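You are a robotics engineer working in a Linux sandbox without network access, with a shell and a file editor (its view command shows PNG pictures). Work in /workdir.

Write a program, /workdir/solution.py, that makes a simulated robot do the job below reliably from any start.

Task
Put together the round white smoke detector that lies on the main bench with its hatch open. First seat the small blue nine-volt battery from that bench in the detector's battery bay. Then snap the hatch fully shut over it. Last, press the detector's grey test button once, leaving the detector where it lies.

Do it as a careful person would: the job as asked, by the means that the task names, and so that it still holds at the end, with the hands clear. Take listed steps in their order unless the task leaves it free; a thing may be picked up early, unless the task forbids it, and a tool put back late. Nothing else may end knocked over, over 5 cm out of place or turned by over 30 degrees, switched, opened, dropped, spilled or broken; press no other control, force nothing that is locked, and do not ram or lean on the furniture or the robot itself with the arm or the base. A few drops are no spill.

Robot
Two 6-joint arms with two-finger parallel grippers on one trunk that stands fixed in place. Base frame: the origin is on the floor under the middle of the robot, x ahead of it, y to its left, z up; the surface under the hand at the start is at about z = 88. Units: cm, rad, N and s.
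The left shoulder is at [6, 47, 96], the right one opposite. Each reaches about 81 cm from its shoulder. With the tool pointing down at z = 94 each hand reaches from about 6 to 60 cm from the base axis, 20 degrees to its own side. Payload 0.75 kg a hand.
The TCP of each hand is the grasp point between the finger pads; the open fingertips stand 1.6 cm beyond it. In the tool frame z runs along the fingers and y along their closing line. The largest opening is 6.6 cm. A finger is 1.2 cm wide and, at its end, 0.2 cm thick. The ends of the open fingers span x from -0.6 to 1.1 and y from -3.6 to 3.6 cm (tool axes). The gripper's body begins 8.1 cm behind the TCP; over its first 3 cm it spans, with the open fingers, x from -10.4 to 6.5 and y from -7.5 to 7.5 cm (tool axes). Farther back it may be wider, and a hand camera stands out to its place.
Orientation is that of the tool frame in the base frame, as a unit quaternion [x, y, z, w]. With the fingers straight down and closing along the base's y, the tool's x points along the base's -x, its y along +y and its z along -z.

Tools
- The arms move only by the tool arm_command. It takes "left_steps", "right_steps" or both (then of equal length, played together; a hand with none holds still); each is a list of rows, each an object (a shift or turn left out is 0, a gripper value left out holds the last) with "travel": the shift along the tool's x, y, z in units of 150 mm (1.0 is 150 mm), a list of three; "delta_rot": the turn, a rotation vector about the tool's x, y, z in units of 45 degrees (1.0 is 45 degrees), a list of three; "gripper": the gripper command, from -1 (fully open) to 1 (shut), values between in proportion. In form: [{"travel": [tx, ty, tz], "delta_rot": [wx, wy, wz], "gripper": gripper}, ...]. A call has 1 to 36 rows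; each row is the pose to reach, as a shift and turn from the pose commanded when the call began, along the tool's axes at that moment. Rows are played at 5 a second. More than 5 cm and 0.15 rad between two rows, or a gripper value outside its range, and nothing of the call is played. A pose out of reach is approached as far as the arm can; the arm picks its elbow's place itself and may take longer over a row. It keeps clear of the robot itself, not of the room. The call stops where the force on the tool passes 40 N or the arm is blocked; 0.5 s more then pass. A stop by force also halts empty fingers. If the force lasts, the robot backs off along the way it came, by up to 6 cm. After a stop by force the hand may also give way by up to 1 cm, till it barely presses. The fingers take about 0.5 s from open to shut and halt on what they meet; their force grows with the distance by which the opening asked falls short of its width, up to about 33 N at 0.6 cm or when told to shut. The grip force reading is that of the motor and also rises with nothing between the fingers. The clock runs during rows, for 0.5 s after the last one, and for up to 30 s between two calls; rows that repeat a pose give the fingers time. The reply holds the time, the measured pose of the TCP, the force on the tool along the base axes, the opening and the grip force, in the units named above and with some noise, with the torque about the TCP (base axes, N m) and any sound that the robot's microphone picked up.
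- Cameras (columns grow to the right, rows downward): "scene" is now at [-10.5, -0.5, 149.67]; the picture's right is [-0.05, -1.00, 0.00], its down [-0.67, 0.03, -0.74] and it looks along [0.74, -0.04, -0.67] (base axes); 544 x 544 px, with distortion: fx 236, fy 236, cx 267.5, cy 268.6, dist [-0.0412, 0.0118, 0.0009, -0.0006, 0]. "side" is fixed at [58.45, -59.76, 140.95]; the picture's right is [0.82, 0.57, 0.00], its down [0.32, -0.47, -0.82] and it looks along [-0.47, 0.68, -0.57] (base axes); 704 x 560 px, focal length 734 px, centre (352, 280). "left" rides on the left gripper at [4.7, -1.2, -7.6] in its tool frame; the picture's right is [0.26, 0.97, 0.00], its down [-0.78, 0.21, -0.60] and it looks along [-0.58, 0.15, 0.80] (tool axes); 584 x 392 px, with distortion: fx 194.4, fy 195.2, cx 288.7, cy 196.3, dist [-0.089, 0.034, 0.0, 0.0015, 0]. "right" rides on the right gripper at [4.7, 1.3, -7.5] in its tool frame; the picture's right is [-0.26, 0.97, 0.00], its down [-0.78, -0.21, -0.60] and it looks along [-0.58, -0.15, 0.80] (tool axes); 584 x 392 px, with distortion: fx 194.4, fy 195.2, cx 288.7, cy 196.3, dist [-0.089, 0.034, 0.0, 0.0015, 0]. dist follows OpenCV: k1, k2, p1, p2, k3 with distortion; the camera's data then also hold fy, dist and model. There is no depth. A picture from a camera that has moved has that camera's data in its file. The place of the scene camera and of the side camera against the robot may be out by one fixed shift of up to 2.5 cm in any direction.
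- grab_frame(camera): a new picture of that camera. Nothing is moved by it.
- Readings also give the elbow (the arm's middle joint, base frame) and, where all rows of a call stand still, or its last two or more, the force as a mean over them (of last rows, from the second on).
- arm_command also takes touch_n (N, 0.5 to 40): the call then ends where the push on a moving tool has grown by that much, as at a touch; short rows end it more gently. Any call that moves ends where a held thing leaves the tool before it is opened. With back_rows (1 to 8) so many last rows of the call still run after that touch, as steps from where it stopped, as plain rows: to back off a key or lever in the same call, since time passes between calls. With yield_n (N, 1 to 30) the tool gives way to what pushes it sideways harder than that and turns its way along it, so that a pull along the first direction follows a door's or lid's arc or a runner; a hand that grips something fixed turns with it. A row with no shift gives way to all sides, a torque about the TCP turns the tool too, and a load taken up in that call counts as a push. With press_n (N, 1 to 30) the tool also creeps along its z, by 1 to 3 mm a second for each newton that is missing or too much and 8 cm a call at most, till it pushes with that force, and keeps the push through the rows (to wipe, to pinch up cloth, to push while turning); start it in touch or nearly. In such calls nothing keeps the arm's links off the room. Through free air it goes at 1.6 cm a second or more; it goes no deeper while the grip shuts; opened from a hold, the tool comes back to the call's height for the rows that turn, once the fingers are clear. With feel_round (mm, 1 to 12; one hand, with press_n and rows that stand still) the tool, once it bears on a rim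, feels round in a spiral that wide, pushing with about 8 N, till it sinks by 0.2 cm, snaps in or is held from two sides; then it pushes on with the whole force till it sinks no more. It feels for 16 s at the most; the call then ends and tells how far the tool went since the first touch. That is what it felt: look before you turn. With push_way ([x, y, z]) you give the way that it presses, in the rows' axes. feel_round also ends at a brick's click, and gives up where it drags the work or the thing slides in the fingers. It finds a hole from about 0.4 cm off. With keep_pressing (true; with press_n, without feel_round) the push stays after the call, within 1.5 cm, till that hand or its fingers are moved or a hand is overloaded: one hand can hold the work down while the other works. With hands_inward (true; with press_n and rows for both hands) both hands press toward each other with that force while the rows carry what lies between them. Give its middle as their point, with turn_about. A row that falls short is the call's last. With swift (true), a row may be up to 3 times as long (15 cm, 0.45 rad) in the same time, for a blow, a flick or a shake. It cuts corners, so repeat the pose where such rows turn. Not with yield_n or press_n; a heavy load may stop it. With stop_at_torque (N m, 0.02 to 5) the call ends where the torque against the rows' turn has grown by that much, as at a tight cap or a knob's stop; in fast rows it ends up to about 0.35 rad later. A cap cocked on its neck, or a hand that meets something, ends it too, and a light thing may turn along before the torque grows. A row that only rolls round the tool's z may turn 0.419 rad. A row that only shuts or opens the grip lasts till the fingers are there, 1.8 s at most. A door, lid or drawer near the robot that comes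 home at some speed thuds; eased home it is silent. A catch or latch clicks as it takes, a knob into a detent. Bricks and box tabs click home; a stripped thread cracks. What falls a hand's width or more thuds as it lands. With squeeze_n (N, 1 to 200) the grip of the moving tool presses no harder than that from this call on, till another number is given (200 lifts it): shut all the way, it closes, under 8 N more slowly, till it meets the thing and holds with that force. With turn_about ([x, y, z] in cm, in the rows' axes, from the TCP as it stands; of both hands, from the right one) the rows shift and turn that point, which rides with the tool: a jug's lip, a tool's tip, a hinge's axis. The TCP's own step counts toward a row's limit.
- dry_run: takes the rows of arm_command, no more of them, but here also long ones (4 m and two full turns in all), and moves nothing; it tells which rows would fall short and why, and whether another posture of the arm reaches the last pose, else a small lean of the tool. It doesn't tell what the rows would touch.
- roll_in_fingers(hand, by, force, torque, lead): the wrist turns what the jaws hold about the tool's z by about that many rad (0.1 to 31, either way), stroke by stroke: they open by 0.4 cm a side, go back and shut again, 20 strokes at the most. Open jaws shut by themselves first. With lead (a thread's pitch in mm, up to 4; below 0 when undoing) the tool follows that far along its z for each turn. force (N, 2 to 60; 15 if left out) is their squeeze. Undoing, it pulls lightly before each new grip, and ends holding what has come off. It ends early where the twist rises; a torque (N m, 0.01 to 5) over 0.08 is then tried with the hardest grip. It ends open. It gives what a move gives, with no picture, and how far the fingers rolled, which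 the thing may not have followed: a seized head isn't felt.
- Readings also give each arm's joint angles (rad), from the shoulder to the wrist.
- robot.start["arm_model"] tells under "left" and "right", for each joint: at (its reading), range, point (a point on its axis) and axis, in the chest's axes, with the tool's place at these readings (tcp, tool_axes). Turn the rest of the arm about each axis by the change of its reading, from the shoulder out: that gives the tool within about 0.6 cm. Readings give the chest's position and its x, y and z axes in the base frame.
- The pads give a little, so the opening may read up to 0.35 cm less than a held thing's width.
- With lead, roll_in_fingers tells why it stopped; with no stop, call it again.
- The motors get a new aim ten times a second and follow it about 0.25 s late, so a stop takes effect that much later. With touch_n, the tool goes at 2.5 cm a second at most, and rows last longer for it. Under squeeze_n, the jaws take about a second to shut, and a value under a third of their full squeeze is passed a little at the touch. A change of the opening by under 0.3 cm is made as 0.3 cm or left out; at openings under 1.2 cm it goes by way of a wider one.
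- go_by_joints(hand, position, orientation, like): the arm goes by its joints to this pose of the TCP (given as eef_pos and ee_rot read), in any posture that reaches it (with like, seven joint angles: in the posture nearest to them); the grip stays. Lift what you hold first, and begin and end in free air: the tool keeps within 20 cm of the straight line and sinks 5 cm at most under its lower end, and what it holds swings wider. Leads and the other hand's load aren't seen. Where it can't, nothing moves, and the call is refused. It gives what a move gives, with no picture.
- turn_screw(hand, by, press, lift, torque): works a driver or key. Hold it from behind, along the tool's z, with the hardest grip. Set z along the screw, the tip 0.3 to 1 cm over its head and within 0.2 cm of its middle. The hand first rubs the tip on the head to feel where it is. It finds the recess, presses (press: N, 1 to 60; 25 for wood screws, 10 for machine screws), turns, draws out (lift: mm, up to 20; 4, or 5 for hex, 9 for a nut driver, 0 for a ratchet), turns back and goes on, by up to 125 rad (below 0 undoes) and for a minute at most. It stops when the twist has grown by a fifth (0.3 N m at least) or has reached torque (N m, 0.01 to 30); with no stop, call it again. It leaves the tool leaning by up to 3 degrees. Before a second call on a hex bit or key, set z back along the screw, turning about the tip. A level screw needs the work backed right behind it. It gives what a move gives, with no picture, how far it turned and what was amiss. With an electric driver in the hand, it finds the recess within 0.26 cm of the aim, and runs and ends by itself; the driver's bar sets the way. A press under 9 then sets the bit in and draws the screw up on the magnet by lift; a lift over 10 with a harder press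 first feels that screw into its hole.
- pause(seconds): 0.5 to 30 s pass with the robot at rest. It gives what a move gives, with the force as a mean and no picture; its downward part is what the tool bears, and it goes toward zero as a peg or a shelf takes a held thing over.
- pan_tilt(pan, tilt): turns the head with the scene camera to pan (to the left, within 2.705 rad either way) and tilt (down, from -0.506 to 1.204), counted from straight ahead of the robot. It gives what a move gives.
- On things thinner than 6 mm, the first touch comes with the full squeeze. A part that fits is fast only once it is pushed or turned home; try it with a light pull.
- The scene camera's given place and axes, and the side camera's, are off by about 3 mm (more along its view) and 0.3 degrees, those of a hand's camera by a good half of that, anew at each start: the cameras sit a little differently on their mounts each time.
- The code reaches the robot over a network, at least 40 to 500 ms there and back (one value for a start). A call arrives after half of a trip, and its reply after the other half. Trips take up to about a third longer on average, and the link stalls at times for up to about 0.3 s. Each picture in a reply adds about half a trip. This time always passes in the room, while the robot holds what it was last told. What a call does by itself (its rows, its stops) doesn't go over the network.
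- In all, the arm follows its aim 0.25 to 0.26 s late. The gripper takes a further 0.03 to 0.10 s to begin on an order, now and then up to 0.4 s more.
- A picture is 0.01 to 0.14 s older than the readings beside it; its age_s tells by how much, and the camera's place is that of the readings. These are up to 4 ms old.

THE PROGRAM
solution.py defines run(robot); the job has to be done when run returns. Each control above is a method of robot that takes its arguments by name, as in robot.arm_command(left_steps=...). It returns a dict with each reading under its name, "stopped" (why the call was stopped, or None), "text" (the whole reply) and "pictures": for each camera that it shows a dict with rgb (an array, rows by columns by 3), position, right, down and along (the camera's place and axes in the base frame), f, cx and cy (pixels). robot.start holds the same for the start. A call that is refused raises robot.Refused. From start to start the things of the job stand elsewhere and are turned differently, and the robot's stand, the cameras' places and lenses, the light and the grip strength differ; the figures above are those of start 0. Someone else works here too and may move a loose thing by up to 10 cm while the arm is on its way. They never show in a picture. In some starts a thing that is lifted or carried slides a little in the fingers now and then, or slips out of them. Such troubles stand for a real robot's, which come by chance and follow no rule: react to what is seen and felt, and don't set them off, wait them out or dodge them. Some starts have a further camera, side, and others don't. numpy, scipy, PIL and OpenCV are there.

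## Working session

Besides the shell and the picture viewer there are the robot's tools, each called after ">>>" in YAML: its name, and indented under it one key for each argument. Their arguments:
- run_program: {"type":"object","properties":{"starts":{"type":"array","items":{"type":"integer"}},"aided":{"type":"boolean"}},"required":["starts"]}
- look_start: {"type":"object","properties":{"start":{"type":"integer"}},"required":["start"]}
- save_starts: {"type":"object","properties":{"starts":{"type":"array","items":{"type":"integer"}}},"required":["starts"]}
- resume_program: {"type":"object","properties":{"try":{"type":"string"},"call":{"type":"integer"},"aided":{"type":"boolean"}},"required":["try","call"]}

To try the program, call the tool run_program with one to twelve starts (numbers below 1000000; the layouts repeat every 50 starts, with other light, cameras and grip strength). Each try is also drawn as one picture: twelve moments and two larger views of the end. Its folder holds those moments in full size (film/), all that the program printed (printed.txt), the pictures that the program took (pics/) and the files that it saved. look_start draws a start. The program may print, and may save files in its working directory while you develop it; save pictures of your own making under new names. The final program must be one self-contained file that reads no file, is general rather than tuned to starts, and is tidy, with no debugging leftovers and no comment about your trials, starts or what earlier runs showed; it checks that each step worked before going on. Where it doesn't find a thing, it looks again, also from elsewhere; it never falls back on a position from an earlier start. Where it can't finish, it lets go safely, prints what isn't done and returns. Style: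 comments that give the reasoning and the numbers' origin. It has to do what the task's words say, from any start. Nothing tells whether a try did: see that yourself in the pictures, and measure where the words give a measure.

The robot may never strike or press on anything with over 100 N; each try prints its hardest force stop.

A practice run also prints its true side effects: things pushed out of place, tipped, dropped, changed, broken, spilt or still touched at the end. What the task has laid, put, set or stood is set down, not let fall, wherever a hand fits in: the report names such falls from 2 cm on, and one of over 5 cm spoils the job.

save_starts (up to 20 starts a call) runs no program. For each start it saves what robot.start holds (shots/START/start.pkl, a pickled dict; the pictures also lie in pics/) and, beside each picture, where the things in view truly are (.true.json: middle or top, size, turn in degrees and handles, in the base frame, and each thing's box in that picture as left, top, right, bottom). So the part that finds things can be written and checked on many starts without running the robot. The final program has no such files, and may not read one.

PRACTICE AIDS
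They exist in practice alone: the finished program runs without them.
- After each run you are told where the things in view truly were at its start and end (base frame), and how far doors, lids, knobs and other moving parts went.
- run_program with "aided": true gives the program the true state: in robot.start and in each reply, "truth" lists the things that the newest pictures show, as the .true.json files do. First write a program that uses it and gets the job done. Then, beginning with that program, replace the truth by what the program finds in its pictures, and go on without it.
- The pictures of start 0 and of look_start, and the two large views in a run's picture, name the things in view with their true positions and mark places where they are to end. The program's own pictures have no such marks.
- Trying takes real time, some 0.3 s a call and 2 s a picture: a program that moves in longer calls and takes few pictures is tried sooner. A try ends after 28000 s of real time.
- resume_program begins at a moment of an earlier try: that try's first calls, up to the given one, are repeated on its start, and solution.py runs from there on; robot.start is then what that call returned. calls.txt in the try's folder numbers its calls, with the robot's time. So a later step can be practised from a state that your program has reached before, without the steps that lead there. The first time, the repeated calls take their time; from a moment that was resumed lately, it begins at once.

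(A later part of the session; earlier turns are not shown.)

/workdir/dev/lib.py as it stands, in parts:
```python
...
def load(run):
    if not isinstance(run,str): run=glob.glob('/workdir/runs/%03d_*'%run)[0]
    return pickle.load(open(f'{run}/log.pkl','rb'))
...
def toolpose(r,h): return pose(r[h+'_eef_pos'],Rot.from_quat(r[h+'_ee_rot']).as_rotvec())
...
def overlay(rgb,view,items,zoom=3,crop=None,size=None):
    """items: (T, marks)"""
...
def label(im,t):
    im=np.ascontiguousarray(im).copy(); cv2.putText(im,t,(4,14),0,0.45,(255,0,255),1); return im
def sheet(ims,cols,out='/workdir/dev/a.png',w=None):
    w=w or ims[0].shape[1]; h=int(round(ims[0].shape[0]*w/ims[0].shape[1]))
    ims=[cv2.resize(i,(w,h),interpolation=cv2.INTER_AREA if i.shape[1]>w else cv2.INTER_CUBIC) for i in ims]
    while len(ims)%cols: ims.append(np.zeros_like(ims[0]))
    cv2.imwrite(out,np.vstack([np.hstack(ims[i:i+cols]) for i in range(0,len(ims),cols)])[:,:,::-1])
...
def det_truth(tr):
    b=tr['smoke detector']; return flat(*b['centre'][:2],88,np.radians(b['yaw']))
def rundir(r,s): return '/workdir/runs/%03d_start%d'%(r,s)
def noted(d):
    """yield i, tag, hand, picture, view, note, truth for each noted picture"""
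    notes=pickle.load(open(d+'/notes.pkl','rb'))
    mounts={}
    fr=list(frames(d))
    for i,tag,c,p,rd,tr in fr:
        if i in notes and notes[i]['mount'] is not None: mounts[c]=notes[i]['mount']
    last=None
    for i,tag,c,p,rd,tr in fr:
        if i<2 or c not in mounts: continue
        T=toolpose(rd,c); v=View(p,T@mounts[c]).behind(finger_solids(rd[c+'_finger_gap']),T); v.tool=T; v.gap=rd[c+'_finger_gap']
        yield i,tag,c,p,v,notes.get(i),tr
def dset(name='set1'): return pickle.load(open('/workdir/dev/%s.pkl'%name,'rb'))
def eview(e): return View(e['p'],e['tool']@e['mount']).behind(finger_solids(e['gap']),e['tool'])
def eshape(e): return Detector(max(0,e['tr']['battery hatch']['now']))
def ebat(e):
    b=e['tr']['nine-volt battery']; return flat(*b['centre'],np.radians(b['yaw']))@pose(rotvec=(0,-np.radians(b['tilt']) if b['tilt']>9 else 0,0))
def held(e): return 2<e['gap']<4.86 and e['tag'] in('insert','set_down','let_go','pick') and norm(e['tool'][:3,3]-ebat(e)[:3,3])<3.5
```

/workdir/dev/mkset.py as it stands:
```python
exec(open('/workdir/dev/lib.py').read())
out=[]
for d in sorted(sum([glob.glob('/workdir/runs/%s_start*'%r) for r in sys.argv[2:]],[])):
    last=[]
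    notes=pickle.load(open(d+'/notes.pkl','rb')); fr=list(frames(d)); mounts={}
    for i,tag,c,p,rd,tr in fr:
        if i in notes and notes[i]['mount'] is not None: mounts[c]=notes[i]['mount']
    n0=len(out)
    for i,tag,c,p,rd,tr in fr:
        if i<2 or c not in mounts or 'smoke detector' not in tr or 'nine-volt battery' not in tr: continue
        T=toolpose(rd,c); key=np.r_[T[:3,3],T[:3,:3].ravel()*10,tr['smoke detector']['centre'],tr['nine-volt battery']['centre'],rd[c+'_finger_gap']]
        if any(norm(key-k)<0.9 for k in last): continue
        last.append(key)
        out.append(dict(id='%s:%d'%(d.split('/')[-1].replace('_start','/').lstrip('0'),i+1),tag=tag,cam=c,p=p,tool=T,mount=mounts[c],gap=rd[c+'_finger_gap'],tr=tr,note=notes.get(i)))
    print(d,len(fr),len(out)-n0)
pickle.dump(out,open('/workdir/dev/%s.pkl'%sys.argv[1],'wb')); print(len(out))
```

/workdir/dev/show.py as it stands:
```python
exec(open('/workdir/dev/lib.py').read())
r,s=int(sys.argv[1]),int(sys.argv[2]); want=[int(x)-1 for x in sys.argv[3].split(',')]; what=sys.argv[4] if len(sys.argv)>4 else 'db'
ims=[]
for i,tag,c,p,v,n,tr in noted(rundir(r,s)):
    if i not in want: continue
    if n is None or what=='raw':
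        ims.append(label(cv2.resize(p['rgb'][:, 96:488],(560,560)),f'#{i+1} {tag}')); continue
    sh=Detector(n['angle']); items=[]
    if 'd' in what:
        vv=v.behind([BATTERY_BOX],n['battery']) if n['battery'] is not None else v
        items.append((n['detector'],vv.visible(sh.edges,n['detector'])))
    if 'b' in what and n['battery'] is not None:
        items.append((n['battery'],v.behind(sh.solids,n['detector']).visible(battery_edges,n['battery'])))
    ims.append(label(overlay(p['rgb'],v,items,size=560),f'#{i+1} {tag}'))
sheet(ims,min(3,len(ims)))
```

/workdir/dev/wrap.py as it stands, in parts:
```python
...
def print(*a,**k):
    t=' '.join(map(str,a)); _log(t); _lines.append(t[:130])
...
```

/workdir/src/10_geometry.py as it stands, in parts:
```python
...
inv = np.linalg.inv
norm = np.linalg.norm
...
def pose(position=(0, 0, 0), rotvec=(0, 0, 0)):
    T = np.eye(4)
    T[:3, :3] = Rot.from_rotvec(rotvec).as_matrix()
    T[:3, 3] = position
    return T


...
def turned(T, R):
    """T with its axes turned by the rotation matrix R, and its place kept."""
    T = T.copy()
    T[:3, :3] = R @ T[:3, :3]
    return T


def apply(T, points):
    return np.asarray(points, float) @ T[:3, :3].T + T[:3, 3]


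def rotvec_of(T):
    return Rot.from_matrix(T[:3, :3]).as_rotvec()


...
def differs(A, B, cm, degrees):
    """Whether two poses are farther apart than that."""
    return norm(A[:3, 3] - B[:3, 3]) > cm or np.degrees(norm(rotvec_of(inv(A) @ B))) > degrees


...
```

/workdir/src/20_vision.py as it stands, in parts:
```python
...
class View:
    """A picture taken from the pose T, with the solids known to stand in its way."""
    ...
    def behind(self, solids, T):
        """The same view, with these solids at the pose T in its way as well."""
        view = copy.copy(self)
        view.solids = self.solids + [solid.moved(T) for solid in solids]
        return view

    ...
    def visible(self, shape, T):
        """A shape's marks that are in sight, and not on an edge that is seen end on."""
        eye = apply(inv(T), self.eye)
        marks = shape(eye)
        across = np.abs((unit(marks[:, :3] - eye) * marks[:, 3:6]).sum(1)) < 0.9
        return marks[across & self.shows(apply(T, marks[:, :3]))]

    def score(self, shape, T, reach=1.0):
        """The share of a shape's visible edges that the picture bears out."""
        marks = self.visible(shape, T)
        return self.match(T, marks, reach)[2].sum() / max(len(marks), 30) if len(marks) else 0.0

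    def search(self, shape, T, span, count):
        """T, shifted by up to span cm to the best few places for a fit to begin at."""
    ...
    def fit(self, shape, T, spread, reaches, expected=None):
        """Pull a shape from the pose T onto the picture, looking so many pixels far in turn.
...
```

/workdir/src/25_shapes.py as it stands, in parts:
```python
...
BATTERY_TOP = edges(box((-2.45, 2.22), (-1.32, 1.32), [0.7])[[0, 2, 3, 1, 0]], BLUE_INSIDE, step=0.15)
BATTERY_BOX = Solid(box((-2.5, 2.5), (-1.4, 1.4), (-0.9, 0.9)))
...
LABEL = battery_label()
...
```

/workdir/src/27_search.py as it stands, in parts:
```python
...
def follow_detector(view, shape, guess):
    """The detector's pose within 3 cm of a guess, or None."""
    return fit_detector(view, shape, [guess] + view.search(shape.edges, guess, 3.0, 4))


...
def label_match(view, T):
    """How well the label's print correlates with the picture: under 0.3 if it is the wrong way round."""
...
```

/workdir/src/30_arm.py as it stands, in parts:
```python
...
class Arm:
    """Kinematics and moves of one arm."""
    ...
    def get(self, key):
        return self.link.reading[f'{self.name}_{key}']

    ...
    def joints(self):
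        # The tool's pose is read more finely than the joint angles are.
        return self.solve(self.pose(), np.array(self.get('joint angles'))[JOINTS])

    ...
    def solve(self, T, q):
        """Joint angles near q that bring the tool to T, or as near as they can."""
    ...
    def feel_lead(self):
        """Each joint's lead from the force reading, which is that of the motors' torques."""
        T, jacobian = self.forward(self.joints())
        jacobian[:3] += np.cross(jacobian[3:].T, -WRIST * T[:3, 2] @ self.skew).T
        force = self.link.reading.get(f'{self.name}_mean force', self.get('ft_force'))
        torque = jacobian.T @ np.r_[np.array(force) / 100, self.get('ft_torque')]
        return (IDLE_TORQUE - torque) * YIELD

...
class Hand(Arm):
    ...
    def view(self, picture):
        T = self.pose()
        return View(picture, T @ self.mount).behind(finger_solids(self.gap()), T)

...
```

```bash
cd /workdir && python3 - <<'EOF'
f='dev/lib.py'; a=open(f).read()
a=a.replace("""        T=toolpose(rd,c); v=View(p,T@mounts[c])""","""        T=toolpose(rd,c)
        if notes.get(i) and notes[i].get('skew') is not None: T=turned(T,notes[i]['skew'])
        v=View(p,T@mounts[c])""")
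open(f,'w').write(a)
EOF
python3 dev/show.py 15 16 25,27,29,31,33,35 b
cat > dev/y4.py <<'EOF'
exec(open('/workdir/dev/lib.py').read())
class L: pass
def study(d):
    st,log=load(d); link=L(); link.model=st['arm_model']; link.reading=st
    arms={h:Arm(link,h) for h in('left','right')}; C={h:toolpose(st,h) for h in arms}; out=[]
    qprev={h:arms[h].joints() for h in arms}
    for i,(name,tag,k,rep) in enumerate(log):
        if name!='arm_command': continue
        h='left' if 'left_steps' in k else 'right'; a=arms[h]; link.reading=rep
        P=[C[h]@pose(np.array(r['travel'])*15,np.array(r['delta_rot'])*np.pi/4) for r in k[h+'_steps']]
        q=a.joints()
        if rep['stopped']: C[h]=toolpose(rep,h); qprev[h]=q; continue
        qc=a.solve(P[-1],q); j=max([n for n in range(len(P)) if differs(P[n],P[-1],1e-3,0.01)],default=None)
        qb=a.solve(P[j] if j is not None else C[h],q)
        out.append(dict(i=i+1,h=h,tag=tag,lead=qc-q,felt=a.feel_lead(),dirn=np.sign(qc-qb),moved=q-qprev[h],q=q,n=len(P)))
        C[h]=P[-1]; qprev[h]=q
    return out
if __name__=='__main__':
  for s in (10,15,16,30,2):
    o=study(rundir(15,s))
    for h in ('left','right'):
        r=[x for x in o if x['h']==h and x['tag'] not in('push_home','press_button','shut_hatch')]
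        if len(r)<10: continue
        A=np.array([x['lead'] for x in r])*1e3; F=np.array([x['felt'] for x in r])*1e3; M=np.array([x['moved'] for x in r])*1e3; D=np.array([x['dirn'] for x in r])
        t=''
        for j in range(3):
            t+=' | j%d'%j
            for sg in (1,-1):
                m=(M[:,j]*sg>4)&(D[:,j]*sg>0); t+=' %5.1f±%.1f(f%5.1f)'%(np.median(F[m,j]*0+A[m,j]),np.std(A[m,j]),np.median(F[m,j]))
            t+=' d%.1f'%np.std(np.diff((A-F)[:,j]))
        print(s,h[0],len(r),t)
  o=study(rundir(15,16))
  for x in o:
    if 20<x['i']<34 or 58<x['i']<72: print(x['i'],x['h'][0],x['n'],'moved',(x['moved']*1e3).round(0),'lead',(x['lead']*1e3).round(1),'felt',(x['felt'][:3]*1e3).round(1))
EOF
python3 dev/y4.py
```

```text
10 r 18  | j0   1.9±2.5(f  1.1)  -0.4±5.2(f -0.6) d4.2 | j1   6.1±2.3(f 17.3) -24.4±12.7(f-19.4) d8.1 | j2   5.9±12.7(f  4.4)  -6.0±6.6(f -5.0) d10.4
15 r 49  | j0   2.4±2.9(f  0.9)  -0.6±5.3(f -0.7) d4.2 | j1   9.1±3.0(f 15.8) -19.7±7.9(f-14.4) d6.5 | j2   5.0±6.5(f  5.7)  -7.8±7.8(f -7.3) d10.4
16 l 30  | j0   1.7±1.5(f  1.0)  -3.0±2.5(f -0.9) d2.6 | j1   2.1±3.4(f 19.0) -31.8±17.3(f-21.4) d13.4 | j2   8.2±13.4(f  3.6)   7.0±10.4(f -3.5) d20.3
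16 r 21  | j0   2.8±1.0(f  1.2)   0.1±4.8(f -1.1) d3.9 | j1   8.8±4.6(f 16.7) -25.3±15.8(f-18.0) d7.6 | j2   4.6±6.6(f  5.4)  -4.8±6.2(f -4.9) d8.5
30 r 20  | j0   4.5±2.5(f  1.6)  -1.9±6.3(f -1.2) d5.1 | j1   0.5±5.5(f 17.7) -29.9±16.8(f-21.0) d9.2 | j2   8.2±4.6(f  4.5)   0.1±6.3(f -5.3) d8.3
2 r 21  | j0   2.5±1.5(f  0.8)   3.0±3.0(f -0.6) d2.6 | j1   6.1±2.3(f 18.0) -30.7±10.9(f-20.3) d8.2 | j2   5.3±3.8(f  4.3)  -8.0±5.9(f -5.3) d7.6
21 l 5 moved [ -0. -22. -45. -12.  76.  10.] lead [ -3.9 -38.5  -3.1   8.3  -1.9  -3.3] felt [ -0.9 -22.   -6.6]
23 l 36 moved [  102.   -54.   -11.  -493.   300. -3211.] lead [ -0.3 -38.6  16.6   1.9 -13.4  -3.4] felt [  1.9 -26.7  -0.3]
24 l 15 moved [  -24.   -21.    99.  -194.   -20. -1253.] lead [ -4.2 -31.3   5.    3.6  -3.7  -4.5] felt [ -0.8 -20.4   2.9]
26 l 10 moved [ -98.   11.   18.  -52. -188.  -46.] lead [ -4.1   2.9   4.5  -0.6 -11.4  -3.1] felt [-1.5 18.8 -1.7]
28 l 4 moved [ 19.  -4.  28. -85. -27.  72.] lead [ -0.5 -38.   12.3  -0.2 -12.4   1.7] felt [  1.  -21.7   3.6]
30 l 8 moved [  20.  -42.  176. -264. -187.  266.] lead [  1.1 -23.6  10.7  -2.8  -6.8  11.4] felt [-0.4 -9.   5.6]
32 l 8 moved [  11.  -17.  111. -295. -106.  331.] lead [ -4.4 -19.7  10.7  -6.5  -5.5  10.7] felt [-1.8 -9.3  5.3]
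60 r 15 moved [ 255.  250. -486.   -7.  298.   20.] lead [ 2.1  4.8 -2.  -0.1 -3.9 -3.5] felt [ 1.3 17.7 -5.6]
62 r 12 moved [-123.  201. -384.   78.   55. -193.] lead [-2.1 -2.8 10.  -2.8 -9.5  3.2] felt [-0.2 13.1 -2.1]
64 r 4 moved [   1.  -78.  193.  -70. -123.   86.] lead [  4.1 -37.1  10.8  -9.   -8.4   5.6] felt [  1.8 -24.3   2.2]
66 r 3 moved [ -3.  10. -54.  47.  53. -49.] lead [ -3.   10.7 -10.9   1.    1.6  -2.1] felt [-1.5 17.8 -4.4]
68 r 4 moved [ 11.  -3.  49. -73. -50.  62.] lead [  4.4 -24.1  16.3 -10.3 -13.   11.8] felt [  1.6 -13.    2.8]
70 r 4 moved [-13.  11. -28.  78.  24. -51.] lead [-3.3  7.3 -5.4 -0.8 -0.5 -3.1] felt [-1.8 20.2 -4.2]
```

View /workdir/dev/a.png

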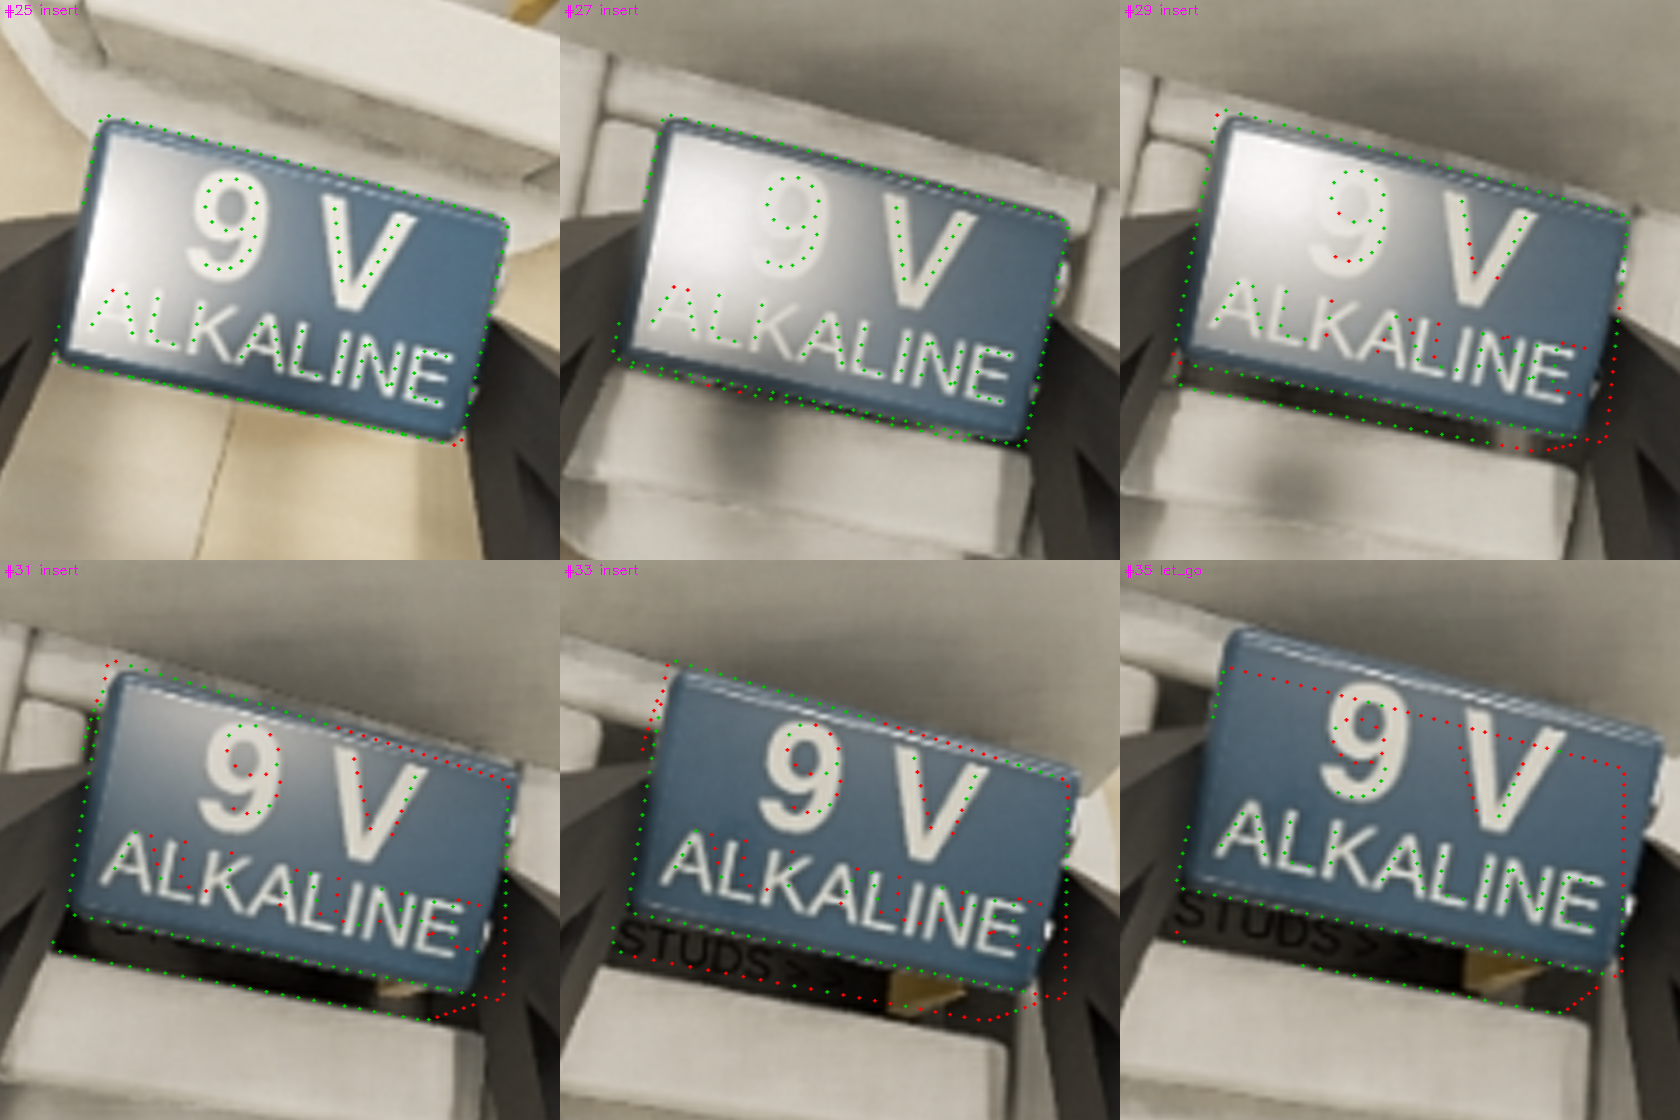

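```bash
cd /workdir && cat > dev/y5.py <<'EOF'
# reference battery poses (camera-consistent) from detector fit + truth
exec(open('/workdir/dev/lib.py').read())
from multiprocessing import Pool
S=dset('set1')+dset('set2')
def ref(k):
    e=S[k]; D=det_truth(e['tr']); B=ebat(e); tb=e['tr']['nine-volt battery']
    if e['tr']['battery hatch']['now']<90 or norm(e['tool'][:3,3]-D[:3,3])>24 or norm(e['tool'][:3,3]-B[:3,3])>22: return None
    v=eview(e); sh=eshape(e)
    T=follow_detector(v,sh,D)
    if T is None and e['note'] and e['note']['battery'] is not None and held(e): T=follow_detector(v.behind([BATTERY_BOX],e['note']['battery']),sh,D)
    if T is None: return None
    R=T@inv(D)@B
    T=v.behind([BATTERY_BOX],R).fit(sh.edges,T,(1,1,1,3,3,4),(3,2,2)); R=T@inv(D)@B
    rel=apply(inv(D),B[:3,3]); inbay=abs(rel[0])<1.5 and abs(rel[1]+2)<1.2
    kind=('held_bay' if inbay else 'held') if held(e) else ('bay' if inbay else ('near' if norm(e['tool'][:3,3]-B[:3,3])<7 else 'far'))
    if tb['tilt']>6 and kind!='bay': return None
    if len(v.behind(sh.solids,T).visible(battery_outline,R))<60: return None
    return k,kind,T,R
with Pool(2) as p: out=[r for r in p.map(ref,range(len(S))) if r]
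import collections; print(collections.Counter(r[1] for r in out))
pickle.dump([dict(S[k],kind=kind,D=T,B=R) for k,kind,T,R in out],open('dev/ref.pkl','wb'))
EOF
python3 dev/mkset.py set2 015 && OMP_NUM_THREADS=1 python3 dev/y5.py
```

```text
/workdir/runs/015_start10 15 13
/workdir/runs/015_start15 32 30
/workdir/runs/015_start16 35 30
/workdir/runs/015_start2 15 12
/workdir/runs/015_start30 17 13
/workdir/runs/015_start5 72 15
113
Counter({'far': 83, 'held': 60, 'held_bay': 40, 'bay': 39, 'near': 37})
```

```bash
cd /workdir && cat > dev/y6.py <<'EOF'
exec(open('/workdir/dev/lib.py').read())
from multiprocessing import Pool
S=dset('ref')
TOPL=np.vstack([BATTERY_TOP,LABEL])
top=lambda eye:BATTERY_TOP
topl=lambda eye:TOPL
def variant(view,guesses,span,coarse,fine,spread=(1,1,1,6,6,10)):
    fits=[]
    for guess in guesses:
        for start in [guess]+view.search(coarse,guess,span,3):
            T=view.fit(coarse,start,spread,(6,4,2)); T=view.fit(fine,T,spread,(2,2,1.5),start)
            fits.append((T,view.score(coarse,T)*(len(view.visible(coarse,T))>50),label_match(view,T)))
    return max(fits,key=lambda f:f[1]+f[2])
V={'sides':(battery_outline,battery_edges),'top':(top,topl),'mixed':(battery_outline,topl)}
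def job(k):
    e=S[k]; v=eview(e).behind(eshape(e).solids,e['D']); rng=np.random.default_rng(k); B=e['B']
    h=e['kind'].startswith('held'); s=0.2 if h else 0.6
    G=B@pose(rng.normal(0,s,3),np.radians(rng.normal(0,(3,2,3))))
    out={}
    for n,(c,f) in V.items():
        T,o,l=variant(v,[G],0.9 if h else 2.5,c,f); d=inv(B)@T
        out[n]=np.r_[d[:3,3],np.degrees(rotvec_of(d)),o,l]
    return out
with Pool(2) as p: R=p.map(job,range(len(S)))
pickle.dump(R,open('dev/Y6.pkl','wb'))
for kind in ('far','near','held','held_bay','bay'):
    for n in V:
        A=np.array([r[n] for r,e in zip(R,S) if e['kind']==kind]); bad=(np.abs(A[:,:2]).max(1)>0.3)|(np.abs(A[:,2])>0.5)|(np.abs(A[:,3:6]).max(1)>7)
        print('%-8s %-5s bad %2d/%d med'%(kind,n,bad.sum(),len(A)),np.median(A[:,:6],0),'p90',np.percentile(np.abs(A[:,:6]),90,axis=0),'o,l p5',np.percentile(A[:,6:],5,axis=0))
EOF
time OMP_NUM_THREADS=1 python3 dev/y6.py
```

```text
far      sides bad 31/83 med [-0.03  0.02 -0.03  0.17  0.17 -0.18] p90 [0.43 0.47 0.6  3.9  2.85 1.05] o,l p5 [0.64 0.43]
far      top   bad 30/83 med [-0.03  0.03  0.06 -0.02  0.16 -0.2 ] p90 [0.37 0.49 0.76 3.67 3.44 1.42] o,l p5 [0.66 0.43]
far      mixed bad 28/83 med [-0.03  0.03  0.    0.14  0.17 -0.21] p90 [0.33 0.47 0.66 3.62 3.1  1.31] o,l p5 [0.65 0.43]
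near     sides bad  1/37 med [-0.06 -0.01  0.14 -0.44  1.03 -0.2 ] p90 [0.2  0.14 0.26 2.83 2.61 0.59] o,l p5 [0.72 0.52]
near     top   bad  2/37 med [-0.06 -0.01  0.15 -0.44  1.03 -0.17] p90 [0.2  0.14 0.28 2.52 3.1  0.59] o,l p5 [0.88 0.52]
near     mixed bad  2/37 med [-0.06 -0.01  0.15 -0.65  1.03 -0.17] p90 [0.2  0.14 0.26 2.55 2.61 0.59] o,l p5 [0.72 0.54]
held     sides bad  0/60 med [-0.05  0.05  0.07 -0.55 -0.15  0.08] p90 [0.14 0.15 0.16 4.84 2.11 0.6 ] o,l p5 [0.83 0.56]
held     top   bad  1/60 med [-0.06  0.06  0.06  0.22 -0.17  0.07] p90 [0.14 0.15 0.16 4.2  2.11 0.56] o,l p5 [0.85 0.56]
held     mixed bad  1/60 med [-0.06  0.06  0.06  0.22 -0.17  0.07] p90 [0.14 0.15 0.16 4.2  2.11 0.56] o,l p5 [0.82 0.56]
held_bay sides bad  3/40 med [-0.04  0.02 -0.01 -1.57 -0.07 -0.16] p90 [0.1  0.09 0.12 5.56 2.26 0.85] o,l p5 [0.74 0.52]
held_bay top   bad  1/40 med [-0.04  0.03 -0.01 -0.52 -0.08 -0.15] p90 [0.1  0.08 0.07 3.52 1.81 0.68] o,l p5 [0.78 0.54]
held_bay mixed bad  1/40 med [-0.04  0.03 -0.01 -0.51 -0.05 -0.15] p90 [0.1  0.08 0.07 3.52 1.81 0.67] o,l p5 [0.69 0.54]
bay      sides bad 12/39 med [-0.05  0.03  0.13 -1.32  0.47 -0.05] p90 [0.39 0.24 1.14 5.51 5.13 1.32] o,l p5 [0.28 0.18]
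bay      top   bad  9/39 med [-0.06  0.05  0.1   0.07  0.75  0.02] p90 [0.56 0.26 0.83 3.56 4.44 0.63] o,l p5 [0.   0.44]
bay      mixed bad 10/39 med [-0.05  0.05  0.11 -0.56  1.12 -0.01] p90 [0.33 0.24 0.65 4.71 4.25 0.82] o,l p5 [0.2  0.17]
real	0m59.563s
user	1m54.526s
sys	0m1.849s
```

```bash
cd /workdir && cat > dev/y7.py <<'EOF'
exec(open('/workdir/dev/lib.py').read())
S=dset('ref'); R=pickle.load(open('dev/Y6.pkl','rb')); TOPL=np.vstack([BATTERY_TOP,LABEL]); ims=[]
for e,r in zip(S,R):
    a=r['top']; bad=(np.abs(a[:2]).max()>0.3)|(abs(a[2])>0.5)|(np.abs(a[3:6]).max()>7)
    if bad and e['kind']!='far':
        print(e['id'],e['kind'],e['tag'],e['tr']['nine-volt battery']['tilt'],a,'h %.0f'%(e['tool'][2,3]-e['B'][2,3]))
        v=eview(e).behind(eshape(e).solids,e['D']); T=e['B']@pose(a[:3],np.radians(a[3:6]))
        ims.append(label(overlay(e['p']['rgb'],v,[(T,v.visible(lambda eye:TOPL,T))],size=380),e['id']))
sheet(ims[:12],4)
EOF
python3 dev/y7.py
```

```text
13/0:25 held_bay insert 5 [-0.04 -0.03 -0.04 -7.05  1.18 -0.15  0.81  0.59] h 2
13/0:73 bay insert 29 [-0.52  0.06 -0.52  1.11 -1.28 -0.52  0.94  0.57] h 4
13/0:75 bay push_home 29 [-1.26  0.08 -1.25 -0.93  3.61 -0.6   0.    0.63] h 5
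13/14:16 near pick 0 [-0.79  0.06 -0.57  0.93 -4.26 -1.41  0.94  0.23] h 1
14/1:85 bay insert 26 [-0.73  1.1  -0.73 -3.56  1.84  0.6   0.75 -0.02] h 4
14/1:87 bay push_home 26 [-1.51  0.01 -1.48 -2.96  4.95 -0.01  0.    0.68] h 4
14/10:128 bay insert 27 [-1.31  0.31 -1.43 -2.21  6.21  1.74  0.88  0.62] h 4
14/10:130 bay push_home 27 [ 0.43 -0.11  0.65 -2.92  0.01 -0.18  0.    0.58] h 4
14/10:136 bay push_home 0 [ 0.3   0.99  3.1  -3.22 -1.62 -4.38  0.09  0.18] h 5
14/30:142 held insert 4 [-0.15  0.15  0.12  7.11  0.34 -0.55  0.87  0.62] h 1
14/5:26 near set_down 0 [ 0.5  -0.06 -0.34  0.37  3.05 -0.24  0.94  0.55] h 6
15/15:76 bay insert 26 [-0.35  0.22 -0.39 -0.91  2.79  1.11  0.71  0.86] h 5
15/30:32 bay insert 30 [-0.43  0.31 -0.45  0.94 -1.49 -0.28  0.81  0.53] h 4
```

View /workdir/dev/a.png

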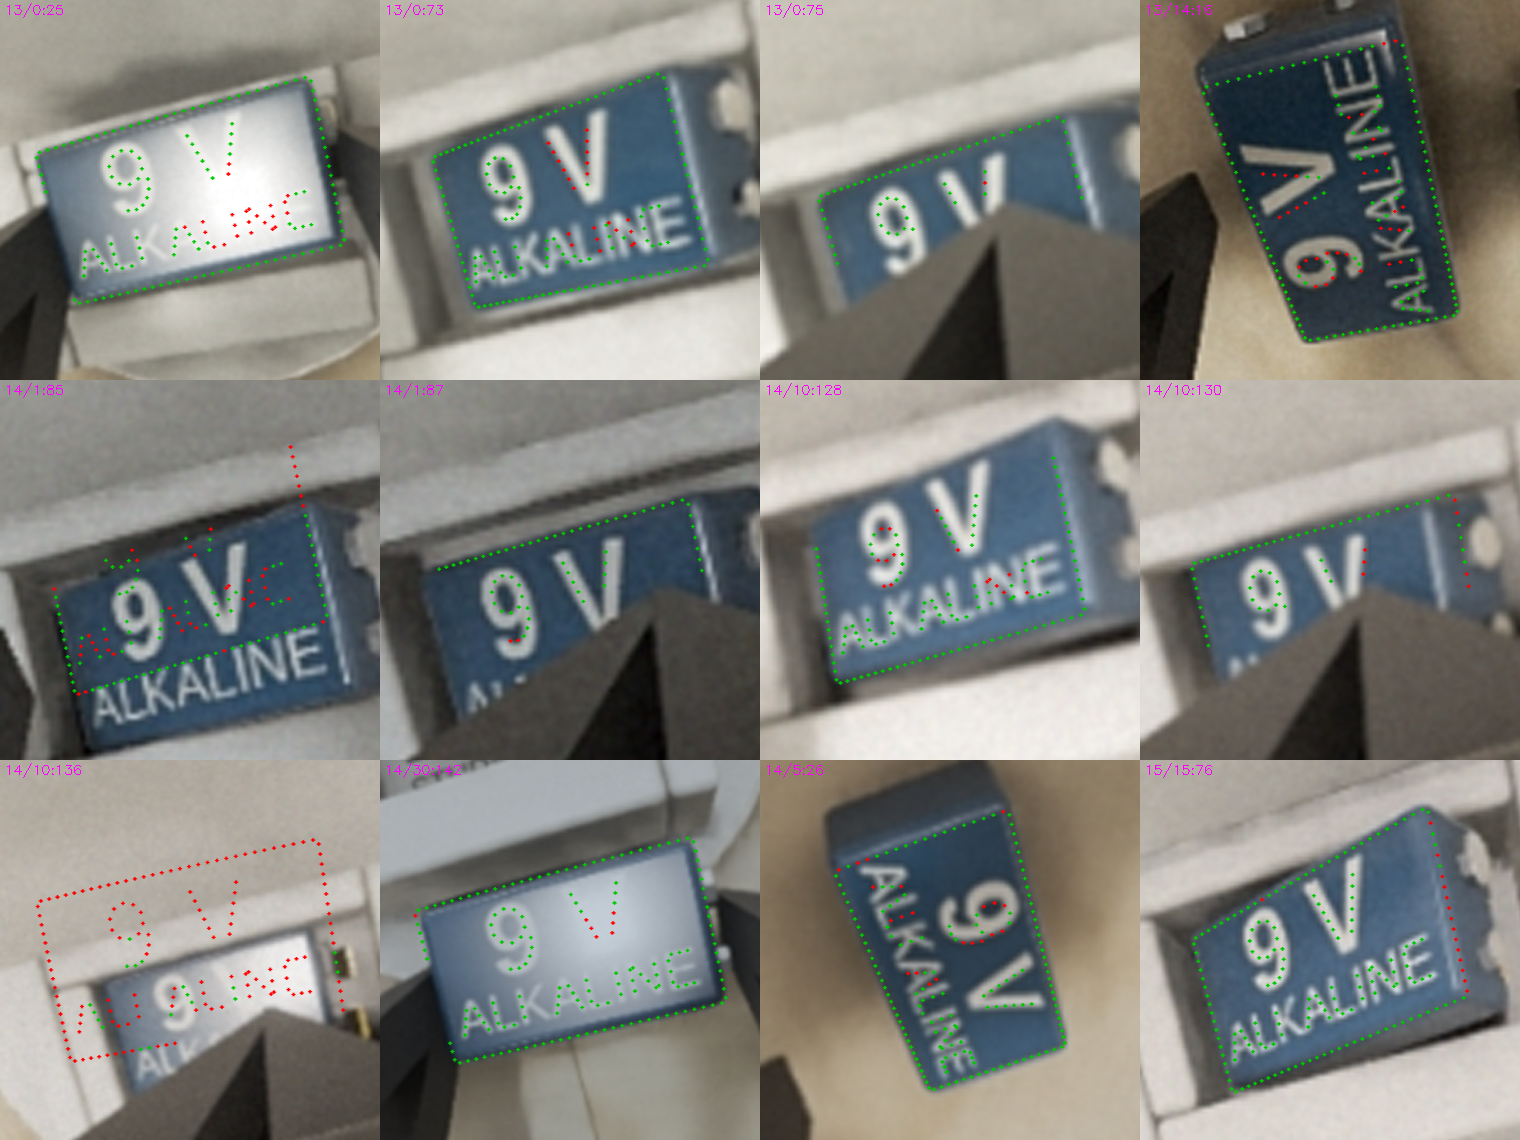

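```bash
cd /workdir && cat > dev/y6.py <<'EOF'
exec(open('/workdir/dev/lib.py').read())
from multiprocessing import Pool
S=dset('ref')
TOPL=np.vstack([BATTERY_TOP,LABEL])
top=lambda eye:BATTERY_TOP
topl=lambda eye:TOPL
lab=lambda eye:LABEL
def variant(view,guesses,span,mode,w,spread=(1,1,1,6,6,10)):
    fits=[]
    for guess in guesses:
        for n,start in enumerate([guess]+view.search(top,guess,span,3)):
            T=view.fit(top,start,spread,(6,4,2)); C=[view.fit(topl,T,spread,(2,2,1.5),start)]
            if mode>=1: C.append(view.fit(topl,view.fit(lab,T,spread,(4,3,2,2),start),spread,(1.5,1.5),start))
            if mode>=2 and n==0: C.append(view.fit(topl,start,spread,(4,3,2,1.5),start))
            fits+=[(T,view.score(top,T)*(len(view.visible(top,T))>50),label_match(view,T)) for T in C]
    return max(fits,key=lambda f:w*f[1]+f[2])
V={'top':(0,1),'lab':(1,1),'lab.5':(1,.5),'lab2.5':(2,.5)}
def job(k):
    e=S[k]; v=eview(e).behind(eshape(e).solids,e['D']); rng=np.random.default_rng(k); B=e['B']
    h=e['kind'].startswith('held'); s=0.2 if h else 0.6
    G=B@pose(rng.normal(0,s,3),np.radians(rng.normal(0,(3,2,3))))
    out={}
    for n,(c,f) in V.items():
        T,o,l=variant(v,[G],0.9 if h else 2.5,c,f); d=inv(B)@T
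        out[n]=np.r_[d[:3,3],np.degrees(rotvec_of(d)),o,l]
    return out
with Pool(2) as p: R=p.map(job,range(len(S)))
pickle.dump(R,open('dev/Y6.pkl','wb'))
for kind in ('far','near','held','held_bay','bay'):
    for n in V:
        A=np.array([r[n] for r,e in zip(R,S) if e['kind']==kind and e['gap']>1]); bad=(np.abs(A[:,:2]).max(1)>0.3)|(np.abs(A[:,2])>0.5)|(np.abs(A[:,3:6]).max(1)>7)
        print('%-8s %-6s bad %2d/%d'%(kind,n,bad.sum(),len(A)),'p90',np.percentile(np.abs(A[:,:6]),90,axis=0),'o,l p5',np.percentile(A[:,6:],5,axis=0),'med',np.median(A[:,6:],0))
EOF
time OMP_NUM_THREADS=1 python3 dev/y6.py
```

```text
far      top    bad 30/83 p90 [0.37 0.49 0.76 3.67 3.44 1.42] o,l p5 [0.66 0.43] med [0.89 0.72]
far      lab    bad 28/83 p90 [0.38 0.49 0.76 3.58 3.44 1.11] o,l p5 [0.68 0.43] med [0.88 0.73]
far      lab.5  bad 25/83 p90 [0.32 0.43 0.65 3.29 3.41 1.04] o,l p5 [0.66 0.43] med [0.88 0.75]
far      lab2.5 bad 25/83 p90 [0.32 0.43 0.65 3.29 3.41 1.04] o,l p5 [0.66 0.43] med [0.88 0.75]
near     top    bad  2/37 p90 [0.2  0.14 0.28 2.52 3.1  0.59] o,l p5 [0.88 0.52] med [0.94 0.69]
near     lab    bad  1/37 p90 [0.2  0.14 0.26 2.52 2.15 0.59] o,l p5 [0.85 0.54] med [0.94 0.7 ]
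near     lab.5  bad  1/37 p90 [0.2  0.14 0.26 2.52 2.15 0.59] o,l p5 [0.85 0.54] med [0.94 0.7 ]
near     lab2.5 bad  1/37 p90 [0.2  0.14 0.26 2.52 2.15 0.59] o,l p5 [0.85 0.54] med [0.94 0.7 ]
held     top    bad  1/60 p90 [0.14 0.15 0.16 4.2  2.11 0.56] o,l p5 [0.85 0.56] med [0.91 0.65]
held     lab    bad  1/60 p90 [0.14 0.15 0.16 4.2  2.14 0.56] o,l p5 [0.85 0.56] med [0.91 0.65]
held     lab.5  bad  1/60 p90 [0.14 0.15 0.16 4.2  2.14 0.56] o,l p5 [0.85 0.56] med [0.91 0.65]
held     lab2.5 bad  1/60 p90 [0.14 0.15 0.16 4.2  2.14 0.56] o,l p5 [0.85 0.56] med [0.91 0.65]
held_bay top    bad  1/40 p90 [0.1  0.08 0.07 3.52 1.81 0.68] o,l p5 [0.78 0.54] med [0.85 0.62]
held_bay lab    bad  1/40 p90 [0.1  0.08 0.07 3.05 1.81 0.68] o,l p5 [0.78 0.54] med [0.85 0.62]
held_bay lab.5  bad  1/40 p90 [0.1  0.08 0.07 3.05 1.81 0.68] o,l p5 [0.78 0.54] med [0.85 0.62]
held_bay lab2.5 bad  1/40 p90 [0.1  0.08 0.07 3.05 1.81 0.68] o,l p5 [0.78 0.54] med [0.85 0.62]
bay      top    bad  5/33 p90 [0.42 0.24 0.44 3.58 4.35 0.58] o,l p5 [0.65 0.47] med [0.76 0.66]
bay      lab    bad  3/33 p90 [0.23 0.17 0.38 3.96 2.78 0.53] o,l p5 [0.63 0.47] med [0.76 0.72]
bay      lab.5  bad  3/33 p90 [0.23 0.17 0.35 3.53 2.84 0.58] o,l p5 [0.61 0.48] med [0.76 0.74]
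bay      lab2.5 bad  3/33 p90 [0.23 0.17 0.35 3.53 2.84 0.58] o,l p5 [0.61 0.48] med [0.76 0.74]
real	1m37.470s
user	3m8.652s
sys	0m1.235s
```

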